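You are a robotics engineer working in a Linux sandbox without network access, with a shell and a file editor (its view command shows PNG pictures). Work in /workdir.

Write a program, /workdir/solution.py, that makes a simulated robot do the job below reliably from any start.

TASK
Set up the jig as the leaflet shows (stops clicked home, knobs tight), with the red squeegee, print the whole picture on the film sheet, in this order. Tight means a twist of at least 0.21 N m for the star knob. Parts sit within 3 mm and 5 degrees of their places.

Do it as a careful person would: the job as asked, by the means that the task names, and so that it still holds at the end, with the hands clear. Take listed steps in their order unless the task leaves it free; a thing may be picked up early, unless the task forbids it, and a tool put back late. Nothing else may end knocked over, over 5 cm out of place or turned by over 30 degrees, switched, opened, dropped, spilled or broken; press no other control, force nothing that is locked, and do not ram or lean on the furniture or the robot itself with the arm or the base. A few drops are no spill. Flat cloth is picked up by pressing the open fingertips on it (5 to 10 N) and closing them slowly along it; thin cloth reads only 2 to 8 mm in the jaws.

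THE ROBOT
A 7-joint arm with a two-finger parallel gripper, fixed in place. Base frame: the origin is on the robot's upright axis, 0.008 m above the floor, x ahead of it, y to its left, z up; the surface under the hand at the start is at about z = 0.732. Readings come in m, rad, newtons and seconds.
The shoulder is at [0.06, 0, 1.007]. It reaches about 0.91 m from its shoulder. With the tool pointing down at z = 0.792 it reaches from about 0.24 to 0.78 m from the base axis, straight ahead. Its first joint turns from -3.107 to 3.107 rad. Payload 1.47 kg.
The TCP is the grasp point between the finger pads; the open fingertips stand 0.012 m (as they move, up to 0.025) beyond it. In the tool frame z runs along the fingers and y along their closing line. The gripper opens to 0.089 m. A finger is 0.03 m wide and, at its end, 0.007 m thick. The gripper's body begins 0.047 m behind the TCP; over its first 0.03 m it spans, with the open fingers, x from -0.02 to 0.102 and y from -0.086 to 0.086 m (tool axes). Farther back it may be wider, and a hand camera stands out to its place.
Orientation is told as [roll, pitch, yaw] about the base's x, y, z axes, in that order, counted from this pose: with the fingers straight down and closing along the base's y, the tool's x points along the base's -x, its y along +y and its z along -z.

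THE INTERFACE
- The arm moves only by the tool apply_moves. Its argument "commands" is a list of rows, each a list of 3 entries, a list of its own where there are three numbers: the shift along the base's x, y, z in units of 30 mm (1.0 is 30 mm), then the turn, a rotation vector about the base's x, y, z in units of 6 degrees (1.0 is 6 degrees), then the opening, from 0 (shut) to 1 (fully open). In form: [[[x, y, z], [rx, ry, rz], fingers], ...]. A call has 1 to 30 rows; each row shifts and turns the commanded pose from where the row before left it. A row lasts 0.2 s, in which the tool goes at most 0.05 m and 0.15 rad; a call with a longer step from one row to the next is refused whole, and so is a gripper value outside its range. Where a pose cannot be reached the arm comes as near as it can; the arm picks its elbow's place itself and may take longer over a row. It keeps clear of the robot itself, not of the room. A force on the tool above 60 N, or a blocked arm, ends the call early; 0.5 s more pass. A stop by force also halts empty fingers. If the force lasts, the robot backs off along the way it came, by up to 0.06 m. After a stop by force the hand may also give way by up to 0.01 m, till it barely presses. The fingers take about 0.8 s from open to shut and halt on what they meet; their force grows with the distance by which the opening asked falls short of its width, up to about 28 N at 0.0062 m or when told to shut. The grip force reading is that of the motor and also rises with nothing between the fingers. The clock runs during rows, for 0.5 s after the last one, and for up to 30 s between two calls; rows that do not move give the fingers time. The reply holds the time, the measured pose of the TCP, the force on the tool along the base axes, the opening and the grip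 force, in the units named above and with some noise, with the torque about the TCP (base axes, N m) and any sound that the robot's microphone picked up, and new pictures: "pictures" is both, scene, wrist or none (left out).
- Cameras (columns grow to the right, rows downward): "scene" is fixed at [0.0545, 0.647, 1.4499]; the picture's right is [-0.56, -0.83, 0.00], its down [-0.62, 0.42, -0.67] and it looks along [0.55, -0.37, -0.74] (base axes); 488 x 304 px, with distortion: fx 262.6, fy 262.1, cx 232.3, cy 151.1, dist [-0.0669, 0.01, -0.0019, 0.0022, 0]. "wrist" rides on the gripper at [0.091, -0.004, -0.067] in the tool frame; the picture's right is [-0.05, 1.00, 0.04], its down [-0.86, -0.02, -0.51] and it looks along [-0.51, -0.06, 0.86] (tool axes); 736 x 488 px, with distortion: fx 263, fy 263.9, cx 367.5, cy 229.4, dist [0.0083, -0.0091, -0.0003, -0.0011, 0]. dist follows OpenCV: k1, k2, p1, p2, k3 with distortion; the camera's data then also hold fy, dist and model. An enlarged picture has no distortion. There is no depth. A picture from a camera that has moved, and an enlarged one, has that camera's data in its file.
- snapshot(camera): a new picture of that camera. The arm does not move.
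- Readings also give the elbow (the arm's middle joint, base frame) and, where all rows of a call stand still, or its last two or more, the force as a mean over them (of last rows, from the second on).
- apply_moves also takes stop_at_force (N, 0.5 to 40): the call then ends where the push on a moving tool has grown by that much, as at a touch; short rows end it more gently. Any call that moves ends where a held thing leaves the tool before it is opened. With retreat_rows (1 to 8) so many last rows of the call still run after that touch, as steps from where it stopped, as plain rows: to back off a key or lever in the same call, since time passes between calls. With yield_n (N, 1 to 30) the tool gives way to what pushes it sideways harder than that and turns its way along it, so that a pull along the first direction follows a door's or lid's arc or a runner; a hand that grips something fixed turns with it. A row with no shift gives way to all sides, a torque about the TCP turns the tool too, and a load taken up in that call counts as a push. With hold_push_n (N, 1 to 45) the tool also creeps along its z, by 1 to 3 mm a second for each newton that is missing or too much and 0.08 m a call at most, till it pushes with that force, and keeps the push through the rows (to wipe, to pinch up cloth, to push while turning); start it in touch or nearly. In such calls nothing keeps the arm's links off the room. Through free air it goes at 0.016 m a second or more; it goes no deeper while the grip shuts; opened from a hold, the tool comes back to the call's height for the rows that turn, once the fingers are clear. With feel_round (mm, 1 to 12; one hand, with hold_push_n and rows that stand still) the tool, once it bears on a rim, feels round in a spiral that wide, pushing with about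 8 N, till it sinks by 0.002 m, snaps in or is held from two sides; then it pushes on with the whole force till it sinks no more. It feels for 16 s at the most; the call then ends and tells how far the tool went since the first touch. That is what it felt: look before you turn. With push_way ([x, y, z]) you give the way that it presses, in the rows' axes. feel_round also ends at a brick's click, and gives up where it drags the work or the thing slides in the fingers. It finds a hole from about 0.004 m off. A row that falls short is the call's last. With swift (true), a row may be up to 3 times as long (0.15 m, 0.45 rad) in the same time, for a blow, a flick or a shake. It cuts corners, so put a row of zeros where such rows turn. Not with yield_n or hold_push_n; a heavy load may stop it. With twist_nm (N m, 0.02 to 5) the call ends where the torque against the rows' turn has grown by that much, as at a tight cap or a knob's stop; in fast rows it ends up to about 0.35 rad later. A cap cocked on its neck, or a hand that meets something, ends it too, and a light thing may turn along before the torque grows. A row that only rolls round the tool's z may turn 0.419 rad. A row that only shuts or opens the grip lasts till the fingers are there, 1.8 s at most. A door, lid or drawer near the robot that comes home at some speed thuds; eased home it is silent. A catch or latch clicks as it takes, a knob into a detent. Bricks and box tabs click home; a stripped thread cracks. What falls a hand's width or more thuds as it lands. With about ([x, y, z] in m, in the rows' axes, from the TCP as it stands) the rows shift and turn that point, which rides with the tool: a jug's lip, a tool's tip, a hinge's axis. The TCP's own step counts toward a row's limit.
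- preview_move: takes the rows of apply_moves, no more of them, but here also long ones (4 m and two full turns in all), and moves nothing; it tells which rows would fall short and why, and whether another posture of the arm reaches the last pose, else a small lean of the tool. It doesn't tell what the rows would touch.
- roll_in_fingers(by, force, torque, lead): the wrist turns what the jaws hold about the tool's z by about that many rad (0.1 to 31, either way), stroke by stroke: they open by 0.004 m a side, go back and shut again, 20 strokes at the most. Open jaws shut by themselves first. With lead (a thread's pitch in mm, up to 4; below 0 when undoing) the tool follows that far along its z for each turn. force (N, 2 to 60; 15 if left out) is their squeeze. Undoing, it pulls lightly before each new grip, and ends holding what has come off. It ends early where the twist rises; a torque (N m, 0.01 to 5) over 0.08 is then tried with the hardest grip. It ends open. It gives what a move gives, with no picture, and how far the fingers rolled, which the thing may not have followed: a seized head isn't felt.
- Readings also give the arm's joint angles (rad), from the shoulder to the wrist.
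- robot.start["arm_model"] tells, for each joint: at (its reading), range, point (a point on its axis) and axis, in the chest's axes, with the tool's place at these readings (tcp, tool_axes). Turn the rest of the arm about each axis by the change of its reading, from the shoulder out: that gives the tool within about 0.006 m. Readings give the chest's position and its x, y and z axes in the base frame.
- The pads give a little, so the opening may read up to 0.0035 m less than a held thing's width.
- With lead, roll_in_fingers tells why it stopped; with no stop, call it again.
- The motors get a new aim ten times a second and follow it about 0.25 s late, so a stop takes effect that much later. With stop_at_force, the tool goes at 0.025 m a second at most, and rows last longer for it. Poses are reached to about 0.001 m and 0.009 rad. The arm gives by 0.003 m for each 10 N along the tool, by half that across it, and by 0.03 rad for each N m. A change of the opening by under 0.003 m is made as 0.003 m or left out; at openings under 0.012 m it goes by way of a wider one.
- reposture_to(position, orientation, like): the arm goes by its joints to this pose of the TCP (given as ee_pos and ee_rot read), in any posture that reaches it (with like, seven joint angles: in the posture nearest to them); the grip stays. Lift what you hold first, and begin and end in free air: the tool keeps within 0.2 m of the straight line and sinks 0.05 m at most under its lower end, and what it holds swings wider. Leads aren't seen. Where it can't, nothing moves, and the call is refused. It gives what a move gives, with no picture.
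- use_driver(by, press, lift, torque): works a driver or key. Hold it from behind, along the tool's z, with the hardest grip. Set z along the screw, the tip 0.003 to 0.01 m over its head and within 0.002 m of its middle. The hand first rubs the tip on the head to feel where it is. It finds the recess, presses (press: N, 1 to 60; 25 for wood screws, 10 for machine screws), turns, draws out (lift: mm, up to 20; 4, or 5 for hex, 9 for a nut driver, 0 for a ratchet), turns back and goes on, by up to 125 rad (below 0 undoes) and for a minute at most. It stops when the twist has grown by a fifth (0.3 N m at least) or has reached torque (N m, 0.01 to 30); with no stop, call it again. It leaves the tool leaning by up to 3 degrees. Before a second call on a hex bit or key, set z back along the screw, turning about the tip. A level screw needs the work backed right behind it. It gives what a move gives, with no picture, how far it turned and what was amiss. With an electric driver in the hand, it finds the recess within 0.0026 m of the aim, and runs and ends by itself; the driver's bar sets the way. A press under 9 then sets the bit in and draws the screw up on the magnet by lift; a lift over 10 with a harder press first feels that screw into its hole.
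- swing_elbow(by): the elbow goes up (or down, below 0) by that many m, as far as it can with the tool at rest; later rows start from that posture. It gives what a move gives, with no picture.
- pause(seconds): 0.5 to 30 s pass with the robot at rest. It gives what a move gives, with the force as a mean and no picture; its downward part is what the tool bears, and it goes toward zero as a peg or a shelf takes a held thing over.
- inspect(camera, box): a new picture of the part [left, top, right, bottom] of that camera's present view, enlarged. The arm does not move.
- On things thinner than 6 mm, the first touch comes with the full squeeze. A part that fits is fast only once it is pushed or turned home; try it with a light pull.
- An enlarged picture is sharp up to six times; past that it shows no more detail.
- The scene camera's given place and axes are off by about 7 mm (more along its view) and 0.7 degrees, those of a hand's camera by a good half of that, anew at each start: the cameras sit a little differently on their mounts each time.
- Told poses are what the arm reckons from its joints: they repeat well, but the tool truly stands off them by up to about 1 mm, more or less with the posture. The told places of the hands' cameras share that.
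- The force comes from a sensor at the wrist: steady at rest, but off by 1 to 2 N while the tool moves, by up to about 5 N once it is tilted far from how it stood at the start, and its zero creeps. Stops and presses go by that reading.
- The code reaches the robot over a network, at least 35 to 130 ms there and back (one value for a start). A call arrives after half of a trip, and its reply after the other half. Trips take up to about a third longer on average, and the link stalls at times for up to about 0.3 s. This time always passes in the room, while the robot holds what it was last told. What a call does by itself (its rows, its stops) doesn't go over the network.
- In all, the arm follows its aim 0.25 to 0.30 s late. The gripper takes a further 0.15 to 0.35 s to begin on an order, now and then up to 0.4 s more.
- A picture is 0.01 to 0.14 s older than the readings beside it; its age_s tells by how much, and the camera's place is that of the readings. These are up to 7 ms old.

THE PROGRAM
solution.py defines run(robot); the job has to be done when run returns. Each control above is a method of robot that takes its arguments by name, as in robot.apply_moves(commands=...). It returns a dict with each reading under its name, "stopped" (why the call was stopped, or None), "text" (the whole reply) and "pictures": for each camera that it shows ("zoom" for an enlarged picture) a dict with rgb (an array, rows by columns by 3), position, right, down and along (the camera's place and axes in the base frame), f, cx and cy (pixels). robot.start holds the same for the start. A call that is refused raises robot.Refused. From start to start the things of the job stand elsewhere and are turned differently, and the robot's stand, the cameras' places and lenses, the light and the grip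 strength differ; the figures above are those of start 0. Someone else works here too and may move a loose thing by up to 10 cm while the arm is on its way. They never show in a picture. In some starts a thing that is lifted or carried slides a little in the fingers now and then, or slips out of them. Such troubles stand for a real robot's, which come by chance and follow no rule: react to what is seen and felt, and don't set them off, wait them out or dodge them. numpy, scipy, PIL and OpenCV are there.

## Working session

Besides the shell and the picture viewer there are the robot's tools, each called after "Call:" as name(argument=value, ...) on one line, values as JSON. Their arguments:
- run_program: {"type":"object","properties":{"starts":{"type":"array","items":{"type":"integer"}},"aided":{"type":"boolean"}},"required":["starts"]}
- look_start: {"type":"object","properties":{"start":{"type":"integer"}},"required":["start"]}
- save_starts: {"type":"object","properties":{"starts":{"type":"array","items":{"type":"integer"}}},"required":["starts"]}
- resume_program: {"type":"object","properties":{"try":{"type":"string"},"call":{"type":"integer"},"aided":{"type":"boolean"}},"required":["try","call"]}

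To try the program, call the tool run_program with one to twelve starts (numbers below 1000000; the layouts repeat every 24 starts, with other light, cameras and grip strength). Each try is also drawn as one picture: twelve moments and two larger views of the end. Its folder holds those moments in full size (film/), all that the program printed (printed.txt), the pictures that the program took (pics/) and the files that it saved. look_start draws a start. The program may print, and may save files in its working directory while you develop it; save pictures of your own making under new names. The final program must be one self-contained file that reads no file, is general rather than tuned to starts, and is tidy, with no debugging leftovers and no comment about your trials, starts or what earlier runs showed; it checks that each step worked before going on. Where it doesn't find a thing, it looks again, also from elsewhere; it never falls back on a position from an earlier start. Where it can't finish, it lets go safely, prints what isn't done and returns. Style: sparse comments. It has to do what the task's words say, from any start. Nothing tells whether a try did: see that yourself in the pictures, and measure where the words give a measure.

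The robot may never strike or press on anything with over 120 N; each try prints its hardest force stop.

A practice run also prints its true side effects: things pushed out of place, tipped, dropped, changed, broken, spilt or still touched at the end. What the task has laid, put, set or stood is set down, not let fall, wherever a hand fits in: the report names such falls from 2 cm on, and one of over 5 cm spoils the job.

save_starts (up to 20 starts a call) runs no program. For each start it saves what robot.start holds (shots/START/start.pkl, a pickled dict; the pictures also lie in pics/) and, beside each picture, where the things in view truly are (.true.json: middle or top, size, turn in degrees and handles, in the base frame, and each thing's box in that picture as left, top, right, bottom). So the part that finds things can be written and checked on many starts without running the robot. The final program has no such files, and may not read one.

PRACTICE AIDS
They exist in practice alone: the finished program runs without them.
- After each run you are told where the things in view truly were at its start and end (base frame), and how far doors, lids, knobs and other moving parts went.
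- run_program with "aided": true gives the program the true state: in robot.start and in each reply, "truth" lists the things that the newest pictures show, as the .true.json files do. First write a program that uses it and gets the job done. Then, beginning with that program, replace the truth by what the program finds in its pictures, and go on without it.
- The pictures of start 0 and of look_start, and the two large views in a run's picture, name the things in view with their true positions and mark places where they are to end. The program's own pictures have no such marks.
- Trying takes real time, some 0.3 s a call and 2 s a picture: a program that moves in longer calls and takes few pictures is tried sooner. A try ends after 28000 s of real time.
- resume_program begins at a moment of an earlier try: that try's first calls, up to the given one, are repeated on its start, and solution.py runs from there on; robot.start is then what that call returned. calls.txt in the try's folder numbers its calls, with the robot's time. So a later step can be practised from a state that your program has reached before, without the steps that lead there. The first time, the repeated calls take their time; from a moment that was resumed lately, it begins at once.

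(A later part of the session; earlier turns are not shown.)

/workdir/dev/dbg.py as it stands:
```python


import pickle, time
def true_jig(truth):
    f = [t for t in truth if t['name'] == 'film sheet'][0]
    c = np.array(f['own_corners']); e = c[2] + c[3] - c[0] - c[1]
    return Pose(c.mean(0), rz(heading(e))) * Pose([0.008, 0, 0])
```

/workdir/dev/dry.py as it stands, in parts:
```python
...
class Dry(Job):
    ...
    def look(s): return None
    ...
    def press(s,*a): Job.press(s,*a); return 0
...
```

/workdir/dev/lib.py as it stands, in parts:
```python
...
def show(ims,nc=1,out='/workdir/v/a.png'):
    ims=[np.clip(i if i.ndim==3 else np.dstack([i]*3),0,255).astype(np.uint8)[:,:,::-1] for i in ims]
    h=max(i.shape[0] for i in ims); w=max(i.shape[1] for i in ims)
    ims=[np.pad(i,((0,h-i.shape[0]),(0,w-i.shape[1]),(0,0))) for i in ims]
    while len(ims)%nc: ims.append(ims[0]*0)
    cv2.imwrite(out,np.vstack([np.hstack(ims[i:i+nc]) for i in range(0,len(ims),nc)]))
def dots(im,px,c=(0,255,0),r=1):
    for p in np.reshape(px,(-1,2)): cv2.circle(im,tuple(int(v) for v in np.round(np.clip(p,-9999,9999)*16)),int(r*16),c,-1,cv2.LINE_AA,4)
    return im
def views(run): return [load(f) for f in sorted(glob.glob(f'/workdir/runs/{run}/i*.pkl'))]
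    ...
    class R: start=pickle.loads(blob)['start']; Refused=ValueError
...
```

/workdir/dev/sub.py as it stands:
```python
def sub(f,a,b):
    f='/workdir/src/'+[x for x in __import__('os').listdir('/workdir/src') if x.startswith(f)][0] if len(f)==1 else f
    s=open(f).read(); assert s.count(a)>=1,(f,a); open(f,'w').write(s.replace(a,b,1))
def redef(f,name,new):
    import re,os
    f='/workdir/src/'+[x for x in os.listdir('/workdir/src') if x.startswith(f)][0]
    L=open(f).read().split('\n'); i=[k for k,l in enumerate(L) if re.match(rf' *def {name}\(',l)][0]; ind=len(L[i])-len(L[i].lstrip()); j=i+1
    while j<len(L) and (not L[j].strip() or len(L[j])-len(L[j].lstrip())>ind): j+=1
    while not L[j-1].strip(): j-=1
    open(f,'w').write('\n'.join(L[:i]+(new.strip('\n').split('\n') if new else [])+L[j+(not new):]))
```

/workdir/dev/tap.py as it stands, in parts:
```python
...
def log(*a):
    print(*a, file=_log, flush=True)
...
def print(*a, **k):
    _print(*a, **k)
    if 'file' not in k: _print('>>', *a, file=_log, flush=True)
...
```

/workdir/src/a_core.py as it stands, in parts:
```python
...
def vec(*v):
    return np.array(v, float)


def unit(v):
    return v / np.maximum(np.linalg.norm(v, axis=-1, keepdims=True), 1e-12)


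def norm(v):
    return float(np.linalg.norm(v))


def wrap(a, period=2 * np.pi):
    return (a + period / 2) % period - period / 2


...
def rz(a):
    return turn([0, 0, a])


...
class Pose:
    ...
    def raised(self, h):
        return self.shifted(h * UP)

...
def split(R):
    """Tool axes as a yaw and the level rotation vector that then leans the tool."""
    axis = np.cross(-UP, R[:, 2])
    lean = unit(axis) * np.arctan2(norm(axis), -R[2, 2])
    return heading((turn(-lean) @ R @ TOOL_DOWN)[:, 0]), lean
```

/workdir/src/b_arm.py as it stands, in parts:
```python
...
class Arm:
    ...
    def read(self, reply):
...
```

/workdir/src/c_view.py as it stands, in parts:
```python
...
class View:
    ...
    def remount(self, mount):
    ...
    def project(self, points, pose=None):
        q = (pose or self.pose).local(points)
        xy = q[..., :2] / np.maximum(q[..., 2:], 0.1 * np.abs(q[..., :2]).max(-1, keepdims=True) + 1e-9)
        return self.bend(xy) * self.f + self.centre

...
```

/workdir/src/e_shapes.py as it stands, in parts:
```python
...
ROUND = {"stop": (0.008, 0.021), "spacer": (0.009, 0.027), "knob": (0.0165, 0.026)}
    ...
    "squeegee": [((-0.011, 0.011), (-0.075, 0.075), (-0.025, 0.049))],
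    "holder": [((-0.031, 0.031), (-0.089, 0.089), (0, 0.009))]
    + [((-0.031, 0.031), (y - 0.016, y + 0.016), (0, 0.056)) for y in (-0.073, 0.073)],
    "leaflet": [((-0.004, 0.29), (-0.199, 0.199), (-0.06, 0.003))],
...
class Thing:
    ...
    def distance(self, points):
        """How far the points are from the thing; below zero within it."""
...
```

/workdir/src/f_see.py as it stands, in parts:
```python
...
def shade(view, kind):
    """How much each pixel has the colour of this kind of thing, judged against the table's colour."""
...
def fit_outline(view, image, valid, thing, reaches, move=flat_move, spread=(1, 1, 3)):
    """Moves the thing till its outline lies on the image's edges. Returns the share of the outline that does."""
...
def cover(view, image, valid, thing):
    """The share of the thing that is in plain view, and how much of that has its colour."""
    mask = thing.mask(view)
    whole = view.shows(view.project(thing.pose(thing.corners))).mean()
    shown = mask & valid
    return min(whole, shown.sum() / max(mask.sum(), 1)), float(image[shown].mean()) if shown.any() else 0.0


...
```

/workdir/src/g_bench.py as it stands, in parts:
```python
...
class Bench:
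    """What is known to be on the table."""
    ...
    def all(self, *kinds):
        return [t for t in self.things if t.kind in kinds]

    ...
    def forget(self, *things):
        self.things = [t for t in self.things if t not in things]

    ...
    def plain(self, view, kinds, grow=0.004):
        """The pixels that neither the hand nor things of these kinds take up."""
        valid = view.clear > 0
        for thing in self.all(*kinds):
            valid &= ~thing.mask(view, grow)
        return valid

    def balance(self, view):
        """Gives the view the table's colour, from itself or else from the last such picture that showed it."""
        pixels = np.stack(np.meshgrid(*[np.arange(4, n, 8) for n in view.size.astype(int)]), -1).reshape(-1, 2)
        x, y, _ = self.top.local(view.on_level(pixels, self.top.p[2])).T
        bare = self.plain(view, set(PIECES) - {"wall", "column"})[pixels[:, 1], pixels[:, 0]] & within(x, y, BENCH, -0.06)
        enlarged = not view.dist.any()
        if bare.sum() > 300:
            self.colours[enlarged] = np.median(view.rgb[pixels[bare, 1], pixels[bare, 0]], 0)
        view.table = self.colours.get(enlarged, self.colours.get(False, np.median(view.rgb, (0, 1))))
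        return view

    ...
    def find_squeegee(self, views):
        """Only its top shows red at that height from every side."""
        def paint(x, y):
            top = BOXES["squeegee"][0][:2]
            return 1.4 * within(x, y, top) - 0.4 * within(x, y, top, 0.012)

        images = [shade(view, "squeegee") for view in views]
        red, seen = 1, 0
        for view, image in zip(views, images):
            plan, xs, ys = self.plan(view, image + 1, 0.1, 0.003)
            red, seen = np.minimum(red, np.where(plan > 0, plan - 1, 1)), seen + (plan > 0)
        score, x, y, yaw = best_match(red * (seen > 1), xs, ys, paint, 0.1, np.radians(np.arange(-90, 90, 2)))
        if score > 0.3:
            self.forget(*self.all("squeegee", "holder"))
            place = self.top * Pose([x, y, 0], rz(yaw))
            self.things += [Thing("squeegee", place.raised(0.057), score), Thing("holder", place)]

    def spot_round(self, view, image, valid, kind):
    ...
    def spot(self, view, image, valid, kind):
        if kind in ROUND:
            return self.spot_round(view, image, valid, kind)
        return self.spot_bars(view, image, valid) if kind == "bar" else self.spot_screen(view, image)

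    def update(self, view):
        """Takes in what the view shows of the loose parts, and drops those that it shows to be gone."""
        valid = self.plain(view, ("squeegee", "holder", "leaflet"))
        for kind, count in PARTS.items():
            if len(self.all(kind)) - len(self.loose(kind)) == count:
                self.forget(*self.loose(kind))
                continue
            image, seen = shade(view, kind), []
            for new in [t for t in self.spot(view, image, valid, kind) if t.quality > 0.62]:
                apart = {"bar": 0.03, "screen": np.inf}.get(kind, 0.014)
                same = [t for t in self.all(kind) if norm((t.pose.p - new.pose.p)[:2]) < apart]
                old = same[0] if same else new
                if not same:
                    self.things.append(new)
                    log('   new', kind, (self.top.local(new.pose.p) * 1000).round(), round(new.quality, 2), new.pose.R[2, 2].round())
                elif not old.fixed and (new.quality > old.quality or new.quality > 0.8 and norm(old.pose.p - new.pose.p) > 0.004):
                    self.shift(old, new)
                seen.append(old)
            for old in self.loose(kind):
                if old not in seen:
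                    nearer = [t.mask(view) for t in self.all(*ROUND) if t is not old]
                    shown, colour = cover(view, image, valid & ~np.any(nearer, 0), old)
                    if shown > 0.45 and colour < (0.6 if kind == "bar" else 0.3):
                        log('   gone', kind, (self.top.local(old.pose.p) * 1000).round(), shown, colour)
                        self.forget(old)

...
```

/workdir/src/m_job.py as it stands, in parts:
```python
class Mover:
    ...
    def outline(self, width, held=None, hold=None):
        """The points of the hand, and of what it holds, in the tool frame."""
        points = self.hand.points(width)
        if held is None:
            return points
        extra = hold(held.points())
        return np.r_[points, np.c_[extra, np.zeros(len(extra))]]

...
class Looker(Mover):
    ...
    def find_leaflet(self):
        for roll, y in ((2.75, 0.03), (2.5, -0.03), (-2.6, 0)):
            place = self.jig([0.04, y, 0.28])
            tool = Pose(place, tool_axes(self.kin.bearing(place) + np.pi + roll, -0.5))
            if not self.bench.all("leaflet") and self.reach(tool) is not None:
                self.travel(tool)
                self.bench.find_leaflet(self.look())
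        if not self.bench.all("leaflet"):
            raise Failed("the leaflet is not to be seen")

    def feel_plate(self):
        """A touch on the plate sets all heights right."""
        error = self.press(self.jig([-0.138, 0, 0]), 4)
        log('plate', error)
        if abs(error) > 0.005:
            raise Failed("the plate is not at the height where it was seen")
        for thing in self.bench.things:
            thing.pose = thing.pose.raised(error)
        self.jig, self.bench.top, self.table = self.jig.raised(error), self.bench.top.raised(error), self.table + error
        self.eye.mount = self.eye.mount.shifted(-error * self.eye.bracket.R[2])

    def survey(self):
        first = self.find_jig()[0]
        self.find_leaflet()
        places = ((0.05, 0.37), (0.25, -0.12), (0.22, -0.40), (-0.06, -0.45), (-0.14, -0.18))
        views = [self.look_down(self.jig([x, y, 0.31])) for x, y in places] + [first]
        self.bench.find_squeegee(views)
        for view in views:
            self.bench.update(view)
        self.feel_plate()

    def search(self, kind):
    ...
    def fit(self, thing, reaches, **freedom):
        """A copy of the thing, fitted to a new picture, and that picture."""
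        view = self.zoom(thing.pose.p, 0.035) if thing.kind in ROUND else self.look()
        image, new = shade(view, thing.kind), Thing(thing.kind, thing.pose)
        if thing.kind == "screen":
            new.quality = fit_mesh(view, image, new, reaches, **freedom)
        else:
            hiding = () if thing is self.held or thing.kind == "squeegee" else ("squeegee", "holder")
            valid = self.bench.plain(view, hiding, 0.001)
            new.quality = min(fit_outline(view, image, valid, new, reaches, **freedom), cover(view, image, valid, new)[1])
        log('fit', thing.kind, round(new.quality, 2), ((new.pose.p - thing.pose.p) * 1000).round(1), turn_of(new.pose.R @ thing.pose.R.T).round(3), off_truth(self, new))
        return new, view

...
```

View /workdir/v/a.png

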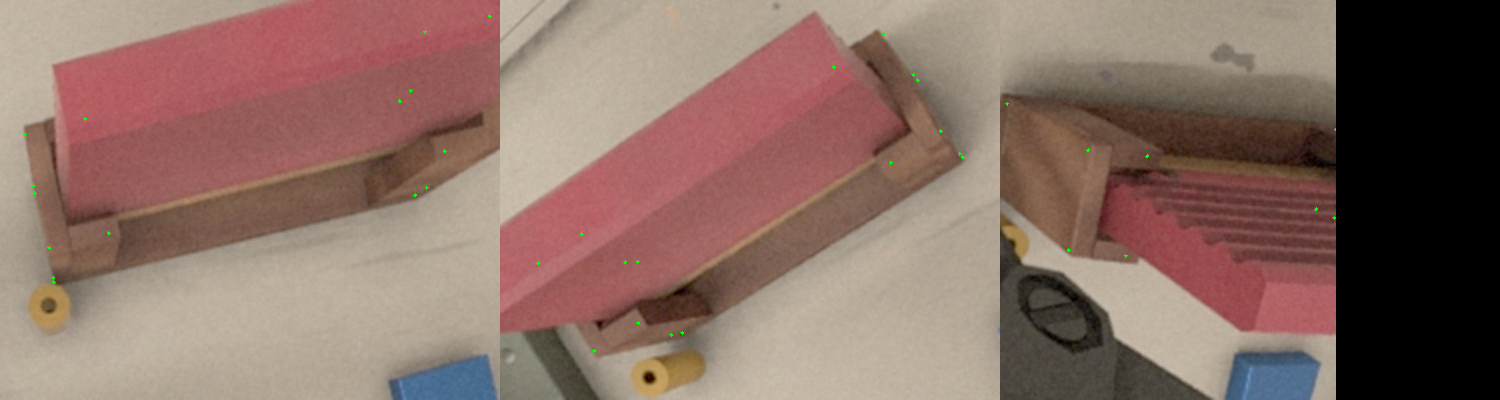

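```bash
cd /workdir && python3 - <<'E'
exec(open('dev/sub.py').read())
sub('e','''[((-0.031, 0.031), (-0.089, 0.089), (0, 0.009))]
    + [((-0.031, 0.031), (y - 0.016, y + 0.016), (0, 0.056)) for y in (-0.073, 0.073)]''','''[((-0.024, 0.024), (-0.086, 0.086), (0, 0.009))]
    + [((-0.024, 0.024), (y - 0.014, y + 0.014), (0, 0.058)) for y in (-0.072, 0.072)]''')
sub('g','''        if score > 0.3:
            self.forget(*self.all("squeegee", "holder"))
            place = self.top * Pose([x, y, 0], rz(yaw))
            self.things += [Thing("squeegee", place.raised(0.057), score), Thing("holder", place)]
''','''        if score < 0.3:
            return
        fits = [Thing("squeegee", self.top * Pose([x, y, 0.057], rz(yaw))) for _ in views]
        for view, image, fit in zip(views, images, fits):
            share = fit_outline(view, image, view.clear > 0, fit, (0.008, 0.004, 0.002))
            fit.quality = share * cover(view, image, view.clear > 0, fit)[0]
        best = max(fits, key=lambda fit: fit.quality)
        self.forget(*self.all("squeegee", "holder"))
        self.things += [best, Thing("holder", best.pose.raised(-0.057))]
''')
sub('g','''    def balance(self''','''    def open_to(self, view, kind):
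        """The pixels where nothing stands that has a colour like this kind's."""
        alike = ("squeegee", "holder") if kind in ("stop", "knob") else ()
        return self.plain(view, ("leaflet", *alike), 0.001)

    def in_sight(self, view, thing):
        ray = thing.pose.p + np.arange(0, 0.15, 0.004)[:, None] * unit(view.pose.p - thing.pose.p)
        return all(t.distance(ray).min() > 0 for t in self.all("squeegee", "holder", "screen", "jig") if t is not thing)

    def balance(self''')
sub('g','''        valid = self.plain(view, ("squeegee", "holder", "leaflet"))
''','')
sub('g','image, seen = shade(view, kind), []','image, valid, seen = shade(view, kind), self.open_to(view, kind), []')
sub('g','if t.quality > 0.62]','if t.quality > 0.62 and self.in_sight(view, t)]')
sub('g','self.all(*ROUND) if t is not old]','self.all("squeegee", "holder", *ROUND) if t is not old]')
sub('g','                if old not in seen:','                if old not in seen and self.in_sight(view, old):')
sub('m','''            hiding = () if thing is self.held or thing.kind == "squeegee" else ("squeegee", "holder")
            valid = self.bench.plain(view, hiding, 0.001)
''','''            valid = view.clear > 0 if thing is self.held else self.bench.open_to(view, thing.kind)
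''')
redef('m','feel_plate','')
sub('m','        self.feel_plate()\n',"        log('plate', self.press(self.jig([-0.138, 0, 0]), 4))\n")
sub('m','''        self.bench.find_leaflet(self.look())''','''        self.bench.find_leaflet(self.look())''')
E
cat dev/t_see.py
```

```text
exec(open('dev/lib.py').read())
for run in sys.argv[1:]:
    V=[v for v in views(run) if v.d['kind']=='wrist']; J=V[-1].J; t0=time.time()
    M=Pose(*V[-1].d['mount'])
    for v in V: v.remount(M)
    B=Bench(J)
    for v in V: B.balance(v)
    B.find_squeegee([V[0]]+V[6:10]); B.find_leaflet([V[0],V[2],V[4],V[9]]); t1=time.time()
    for v in [V[0]]+V[6:11]: B.update(v)
    T={(t['name'].split()[-1],tuple(t['centre'])):t for v in V for t in v.d['truth']}
    print(run,f'{t1-t0:.1f} {time.time()-t1:.1f}s',{k:len(B.all(k)) for k in PIECES})
    o=''
    for t in B.things[1:]:
        c=[x for k,x in T.items() if k[0]==t.kind]
        p=t.pose.p
        if t.kind=='leaflet': o+=f'leaf {B.top.local(p).round(3)} {np.degrees(t.pose.yaw-J.yaw):.0f} q{t.quality:.2f} '; p=p+level(t.pose.yaw)*0.0895+UP*.123
        if not c: continue
        x=min(c,key=lambda x:norm(x['centre']-p)); e=(J.local(p)-J.local(x['centre']))*1000
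        dy=wrap(np.degrees(heading(t.pose.R[:,2]) if t.lying else t.pose.yaw)-x['yaw']-(90 if t.kind in('bar','leaflet','squeegee') else 0),60 if t.kind=='knob' else 180)
        o+=f"{t.kind[:4]}{'L' if t.lying else ''} {e.round().astype(int)} {'' if t.kind=='spacer' else round(dy)} q{t.quality:.2f}; " if norm(e)<10 else f'FALSE {t.kind} {B.top.local(p)} q{t.quality:.2f}; '
    print('   ',o.replace('  ',' '))
```

```bash
cd /workdir && cat > dev/t_see.py <<'E'
exec(open('dev/lib.py').read())
import collections
def log(*a): pass
Q=collections.defaultdict(list); F=collections.defaultdict(list); crops=[]
def crop(v,im,t,label):
    c=v.project(t.pose.p); M=np.float32([[2,0,60-2*c[0]],[0,2,60-2*c[1]]]); a=cv2.warpAffine(255*(v.rgb/255)**.7,M,(120,120)); b=np.dstack([cv2.warpAffine(im*255,M,(120,120))]*3)
    dots(b,(v.project(t.pose(t.outline(v,40)[0]))-c)*2+60,(255,0,0),.6); o=np.ascontiguousarray(np.hstack([a,b]).astype(np.uint8)); cv2.putText(o,label,(2,11),0,.4,(0,255,0),1); crops.append(o)
for run in sys.argv[2:]:
    V=[v for v in views(run)[:14] if v.d['kind']=='wrist']; J=V[-1].J
    M=Pose(*V[8].d['mount'])
    for v in V: v.remount(M)
    B=Bench(V[8].J,vec(.06,0,1))
    for v in V: B.balance(v)
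    old=run<'009'; S=[V[0]]+(V[6:11] if old else V[7:12])
    B.find_squeegee(S); B.find_leaflet(V[11] if old else V[6])
    T={(t['name'].split()[-1],tuple(t['centre'])):t for v in V for t in v.d['truth']}
    s=B.all('squeegee')[0]; x=[t for k,t in T.items() if k[0]=='squeegee'][0]; o=f"sq {((s.pose.p-x['centre'])*1000).round(1)} {wrap(np.degrees(s.pose.yaw)-x['yaw']-90,180):.1f} q{s.quality:.2f}"
    best=collections.defaultdict(float)
    for v in S:
        for kind in sys.argv[1].split(','):
            im=shade(v,kind)
            for t in B.spot(v,im,B.open_to(v,kind),kind):
                if not B.in_sight(v,t): continue
                k=min([k for k in T if k[0]==kind],key=lambda k:norm(k[1]-t.pose.p)); d=norm(k[1]-t.pose.p)
                if d<.004 and t.lying==(kind=='stop') and not t.upside_down:
                    Q[kind].append(t.quality); best[k]=max(best[k],t.quality)
                    if t.quality<.65: crop(v,im,t,f'{t.quality:.2f}')
                elif t.quality>.5: F[kind].append((round(t.quality,2),round(d,3))); crop(v,im,t,f'F{t.quality:.2f} {t.pose.R[2,2]:.0f}')
    print(run,o,' '.join(f'{k[0][:2]}{best[k]:.2f}' for k in sorted(T) if k[0] in sys.argv[1]))
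for k in Q: print(k,len(Q[k]),np.percentile(Q[k],[5,25,50,75]).round(2),F[k])
show(crops[:48],6)
E
python3 dev/t_see.py stop,spacer,knob,bar 008_start{1,2,4,5,7,8,10} 021_start0
```

```text
008_start1 sq [-2.1  2.9 -0.9] 0.4 q0.60 ba0.98 ba0.80 kn0.69 kn0.85 kn0.80 kn0.85 sp0.55 sp1.00 sp0.68 sp0.65 st0.97 st0.98 st1.00
008_start2 sq [ 0.5  1.6 -0.6] 0.4 q0.70 ba0.98 ba0.99 kn0.00 kn1.00 kn0.91 kn0.86 sp1.00 sp1.00 sp1.00 sp0.93 st1.00 st1.00 st1.00
008_start4 sq [-4.7  0.7 -1.5] -0.1 q0.47 ba0.99 ba0.92 kn0.91 kn0.92 kn0.81 kn0.89 sp1.00 sp0.70 sp0.97 sp1.00 st0.97 st1.00 st1.00
008_start5 sq [-1.   3.  -1.4] 0.6 q0.56 ba0.99 ba0.97 kn0.91 kn0.70 kn0.94 kn0.92 sp0.90 sp0.79 sp0.87 sp0.78 st1.00 st1.00 st1.00
008_start7 sq [-0.7 -2.1 -0.6] -0.9 q0.37 ba0.98 ba0.97 kn0.83 kn1.00 kn0.84 kn0.87 sp0.52 sp0.75 sp0.24 sp0.65 st0.54 st0.93 st0.93
008_start8 sq [0.  4.3 0.1] 2.1 q0.53 ba1.00 ba1.00 kn0.94 kn0.92 kn0.93 kn0.94 sp1.00 sp1.00 sp1.00 sp0.97 st1.00 st0.96 st1.00
008_start10 sq [ 0.8  3.5 -1.2] 0.7 q0.55 ba1.00 ba1.00 kn0.98 kn1.00 kn0.93 kn0.91 sp0.75 sp0.70 sp0.92 sp1.00 st1.00 st1.00 st1.00
021_start0 sq [-2.3  1.2 -0.1] 0.4 q0.52 ba0.99 ba0.99 kn0.99 kn0.98 kn0.78 kn0.89 sp0.51 sp0.61 sp0.70 sp0.81 st1.00 st1.00 st1.00
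stop 83 [0.76 0.92 0.99 1.  ] [(1.0, 0.004)]
spacer 82 [0.36 0.56 0.75 0.93] [(0.69, 0.113), (0.67, 0.102), (0.66, 0.092), (0.58, 0.091), (0.66, 0.466), (0.55, 0.497), (0.57, 0.52), (0.69, 0.532), (0.53, 0.007), (0.74, 0.006), (0.6, 0.009), (0.55, 0.007)]
knob 78 [0.69 0.76 0.83 0.91] [(0.88, 0.004), (0.82, 0.005), (0.86, 0.004), (0.51, 0.497), (0.52, 0.004)]
bar 62 [0.44 0.56 0.75 0.98] [(0.72, 0.005)]
```

View /workdir/v/a.png

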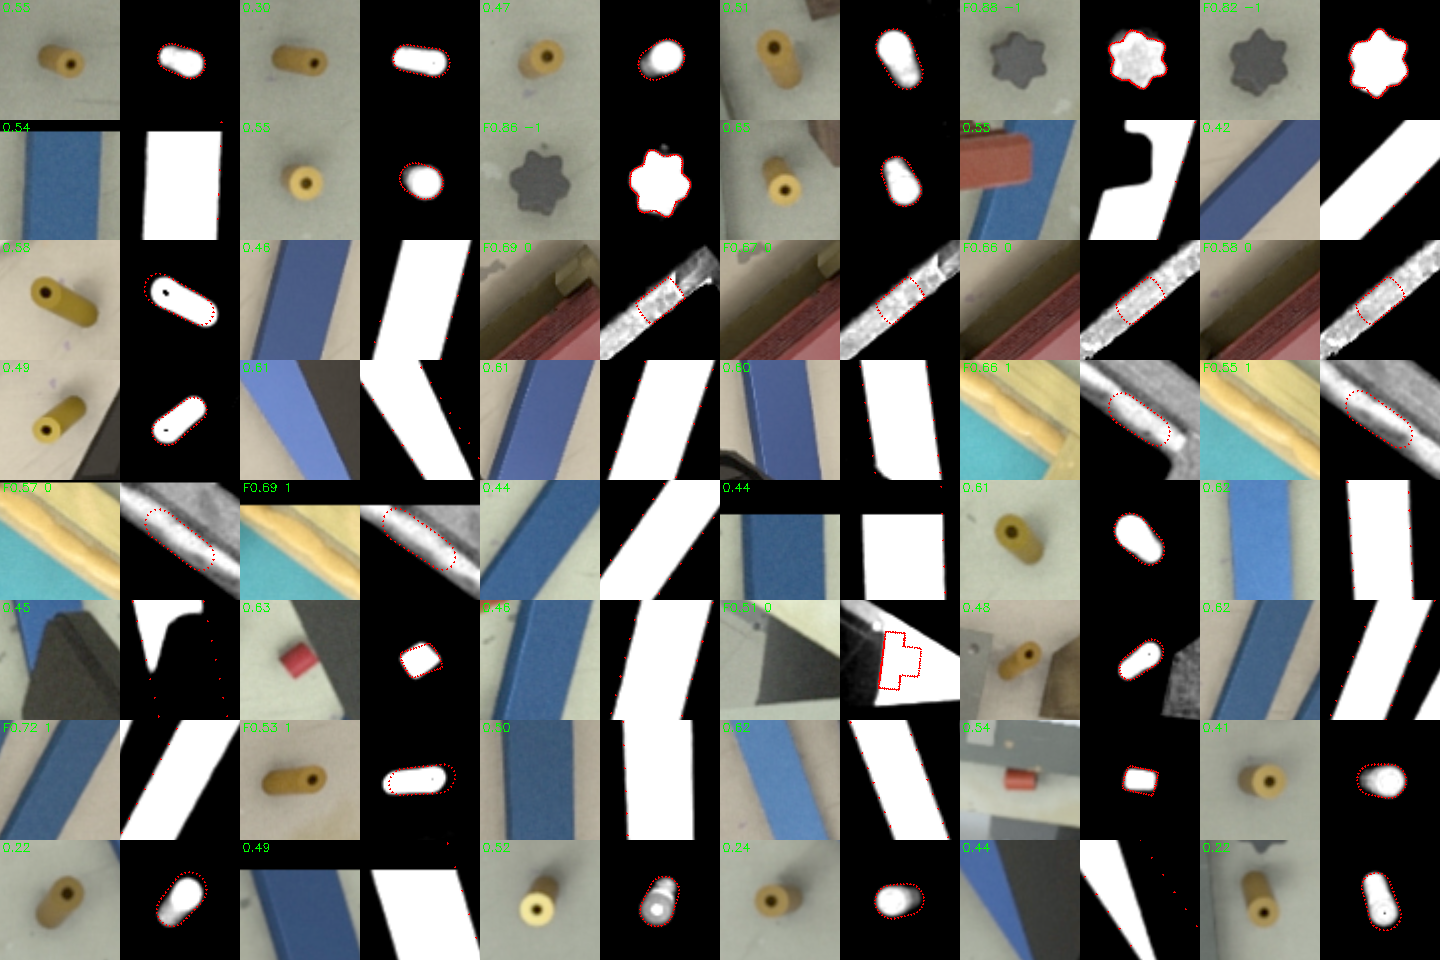

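```bash
cd /workdir && wc -l src/*.py dev/*.py && cat src/a_core.py src/b_arm.py
```

```text
   162 src/a_core.py
   105 src/b_arm.py
   120 src/c_view.py
    92 src/d_jig.py
   110 src/e_shapes.py
   129 src/f_see.py
   236 src/g_bench.py
    54 src/h_hand.py
    72 src/i_grip.py
    26 src/k_eye.py
   257 src/m_job.py
   178 src/n_handle.py
   153 src/p_job.py
    35 dev/base0.py
     7 dev/dbg.py
    26 dev/dist.py
    63 dev/dry.py
    22 dev/feas.py
     5 dev/full.py
    36 dev/lib.py
    15 dev/m.py
    11 dev/p.py
    21 dev/sheet.py
    10 dev/sub.py
    31 dev/t_see.py
    69 dev/tap.py
    27 dev/x1.py
    11 dev/x_collect.py
    26 dev/x_hand.py
  2109 total
"""Sets up the screen printing jig and prints the picture on the film sheet."""
import itertools

import cv2
import numpy as np
from scipy import ndimage
from scipy.optimize import differential_evolution, least_squares, minimize
from scipy.spatial.transform import Rotation

MM = 0.001
UP = np.array([0.0, 0.0, 1.0])
TOOL_DOWN = np.diag([-1.0, 1.0, -1.0])
OPEN = 0.0888


class Failed(Exception):
    """A step did not work; it may be tried again."""


def vec(*v):
    return np.array(v, float)


def unit(v):
    return v / np.maximum(np.linalg.norm(v, axis=-1, keepdims=True), 1e-12)


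def norm(v):
    return float(np.linalg.norm(v))


def wrap(a, period=2 * np.pi):
    return (a + period / 2) % period - period / 2


def turn(v):
    return Rotation.from_rotvec(v).as_matrix()


def turn_of(R):
    return Rotation.from_matrix(R).as_rotvec()


def rz(a):
    return turn([0, 0, a])


def heading(v):
    return float(np.arctan2(v[1], v[0]))


def level(a):
    return vec(np.cos(a), np.sin(a), 0)


def tool_axes(yaw, lean=0.0):
    """Fingers down, the camera looking toward yaw; a positive lean swings the hand away from its camera side."""
    return rz(yaw) @ turn([0, lean, 0]) @ TOOL_DOWN


def tip_reach(width):
    """How far the fingertips stand beyond the TCP at this opening."""
    return np.sqrt(0.055 ** 2 - (width / 2 - 0.0089) ** 2) - 0.030


class Pose:
    def __init__(self, p=(0, 0, 0), R=None):
        self.p = np.array(p, float)
        self.R = np.eye(3) if R is None else np.array(R, float)

    def __call__(self, points):
        return np.asarray(points, float) @ self.R.T + self.p

    def __mul__(self, other):
        return Pose(self(other.p), self.R @ other.R)

    def local(self, points):
        return (np.asarray(points, float) - self.p) @ self.R

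    def inv(self):
        return Pose(-self.p @ self.R, self.R.T)

    def shifted(self, d):
        return Pose(self.p + d, self.R)

    def raised(self, h):
        return self.shifted(h * UP)

    @property
    def yaw(self):
        return heading(self.R[:, 0])


class Kinematics:
    def __init__(self, start):
        model = start["arm_model"]
        chest = Pose(start["chest position"], np.array(start["chest axes"]).T)
        self.at = np.array(model["at"])
        self.range = np.array(model["range"])
        self.points = chest(model["point"])
        self.axes = unit(np.array(model["axis"]) @ chest.R.T)
        self.tool = chest * Pose(model["tcp"], np.array(model["tool_axes"]).T)
        self.shoulder = self.points[1]
        wrist = self.wrist(self.points, self.axes)
        self.length = sum(norm(np.cross(end - self.points[3], self.axes[3])) for end in (self.shoulder, wrist))
        self.hand_length, self.wrist_offset = -self.tool.local(wrist)[2], norm(self.tool.local(wrist)[:2])

    @staticmethod
    def wrist(points, axes):
        return points[4] + axes[4] * ((points[5] - points[4]) @ axes[4])

    def forward(self, q):
        turns = Rotation.from_rotvec(self.axes * (q - self.at)[:, None]).as_matrix()
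        R, t = np.eye(3), np.zeros(3)
        points, axes = np.empty((7, 3)), np.empty((7, 3))
        for i in range(7):
            points[i], axes[i] = R @ self.points[i] + t, R @ self.axes[i]
            R = R @ turns[i]
            t = points[i] - R @ self.points[i]
        return Pose(t, R) * self.tool, points, axes

    def bearing(self, p):
        return heading(p - self.shoulder)

    def radius(self, p):
        return norm((p - self.shoulder)[:2])

    def overreach(self, pose, margin):
        """By how much the wrist would be farther from the shoulder than the stretched arm has it, less the margin."""
        flange = pose.p - self.hand_length * pose.R[:, 2] - self.shoulder
        out = level(heading(flange))
        wrist = flange - self.wrist_offset * unit(out - (out @ pose.R[:, 2]) * pose.R[:, 2])
        return max(0.0, norm(wrist) - self.length + margin)

    def drawn_in(self, pose):
        return pose.shifted(-1.1 * self.overreach(pose, 0.005) * level(self.bearing(pose.p)))

    def solve(self, pose, margin=0.12):
        """Joint angles with the elbow up that reach the pose with room to spare, or None."""
        bearing = self.bearing(pose.p - 0.247 * pose.R[:, 2])
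        q = vec(bearing, 0.2, 0, 1.7, 0, 1.2, wrap(bearing - split(pose.R)[0] + np.pi))
        free = [0, 1, 3, 4, 5, 6]
        for _ in range(25):
            tool, points, axes = self.forward(q)
            error = np.r_[pose.p - tool.p, 0.3 * turn_of(pose.R @ tool.R.T)]
            if norm(error) < 1e-4:
                break
            J = np.c_[np.cross(axes, tool.p - points), 0.3 * axes].T[:, free]
            step = np.linalg.solve(J.T @ J + 1e-5 * np.eye(6), J.T @ error)
            q[free] += step * min(1.0, 0.5 / np.abs(step).max())
        else:
            return None
        q[6] = wrap(q[6])
        inside = np.all(q > self.range[:, 0] + margin) and np.all(q < self.range[:, 1] - margin)
        return q if inside else None


def split(R):
    """Tool axes as a yaw and the level rotation vector that then leans the tool."""
    axis = np.cross(-UP, R[:, 2])
    lean = unit(axis) * np.arctan2(norm(axis), -R[2, 2])
    return heading((turn(-lean) @ R @ TOOL_DOWN)[:, 0]), lean
OUT_OF_REACH = "out of reach"


class Arm:
    def __init__(self, robot):
        self.robot = robot
        self.kin = Kinematics(robot.start)
        self.heard = []
        self.read(robot.start)
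        self.aim = self.pose
        self.opening = OPEN

    def read(self, reply):
        self.reply = reply
        self.pose = Pose(reply["ee_pos"], Rotation.from_euler("xyz", reply["ee_rot"]).as_matrix() @ TOOL_DOWN)
        self.width = reply["grip_width"]
        self.force = np.array(reply["force"])
        self.torque = np.array(reply["ft_torque"])
        self.joints = np.array(reply["joint angles"])
        self.heard += [line for line in reply["text"].splitlines() if line.startswith("heard")]
        return reply

    def row(self, a, b):
        return [((b.p - a.p) / 0.03).tolist(), (np.degrees(turn_of(b.R @ a.R.T)) / 6).tolist(),
                float(np.clip(self.opening / OPEN, 0, 1))]

    def follow(self, path, rest=0, **options):
        """Runs through the poses, one a row. Returns why the arm stopped early, or None."""
        path = list(path) + [path[-1]] * rest
        for i in range(0, len(path), 30):
            part = path[i:i + 30]
            rows = [self.row(a, b) for a, b in zip([self.aim] + part, part)]
            self.read(self.robot.apply_moves(commands=rows, **options))
            self.aim = part[-1]
            if self.reply["stopped"] or OUT_OF_REACH in self.reply["text"]:
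                self.aim = self.pose
                return self.reply["stopped"] or OUT_OF_REACH
        return None

    @staticmethod
    def line(a, b, step=0.04, swing=0.13):
        spin = turn_of(b.R @ a.R.T)
        n = int(max(norm(b.p - a.p) / step, norm(spin) / swing)) + 1
        return [Pose(a.p + s * (b.p - a.p), turn(s * spin) @ a.R) for s in np.arange(1, n + 1) / n]

    def arc(self, a, b, step=0.04, swing=0.13):
        """A way round the shoulder on which the last joint stays within its range."""
        def polar(pose, q):
            yaw, lean = split(pose.R)
            wrist = self.kin.bearing(pose.p - 0.247 * pose.R[:, 2])
            roll = wrap(wrist - yaw + np.pi)
            if q is not None:
                roll = q[6] + wrap(roll - q[6])
            return np.r_[self.kin.bearing(pose.p), self.kin.radius(pose.p), pose.p[2], wrist - roll + np.pi, lean]

        def pose_at(s):
            v = u + s * (w - u)
            p = self.kin.shoulder + v[1] * level(v[0])
            return Pose([p[0], p[1], v[2]], turn(v[4:]) @ rz(v[3]) @ TOOL_DOWN)

        u, w = polar(a, self.joints), polar(b, self.kin.solve(b, 0.0))
        d = w - u
        length = norm([d[0] * max(u[1], w[1]), d[1], d[2]])
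        n = int(max(length / step, (abs(d[3]) + norm(d[4:])) / swing)) + 1
        return [pose_at(s) for s in np.arange(1, n + 1) / n]

    def move(self, goal, step=0.04, swing=0.13, rest=0, **options):
        return self.follow(self.line(self.aim, goal, step, swing), rest, **options)

    def height_over(self, pose):
        return self.pose.p[2] - pose.p[2]

    def catch_up(self):
        """Takes the aim anew if it has drifted, as it does while the tool keeps a push. Call it at rest in free air."""
        drifted = norm(self.pose.p - self.aim.p) > 0.0018 or norm(turn_of(self.pose.R @ self.aim.R.T)) > 0.012
        if drifted:
            self.aim = self.pose
        return drifted

    def rise(self, height):
        self.move(self.aim.raised(height), 0.015, rest=2)
        self.catch_up()

    def push(self, force, **options):
        self.follow([self.aim] * 3, hold_push_n=force, push_way=[0, 0, -1], **options)

    def screw(self, angle, **options):
        """Turns what stands between the fingers. Returns why it stopped, or None."""
        self.read(self.robot.roll_in_fingers(by=angle, lead=float(np.sign(angle)), **options))
        self.aim, self.opening = self.pose, self.width
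        return self.reply["stopped"]

    def jaws(self, opening):
        self.opening = opening
        self.follow([self.aim])

    def reposture(self, goal):
        q = self.kin.solve(goal, 0.0)
        angles = Rotation.from_matrix(goal.R @ TOOL_DOWN).as_euler("xyz")
        like = {} if q is None else {"like": q.tolist()}
        try:
            self.read(self.robot.reposture_to(position=goal.p.tolist(), orientation=angles.tolist(), **like))
        except self.robot.Refused:
            raise Failed("no posture reaches that place")
        self.aim = self.pose
```

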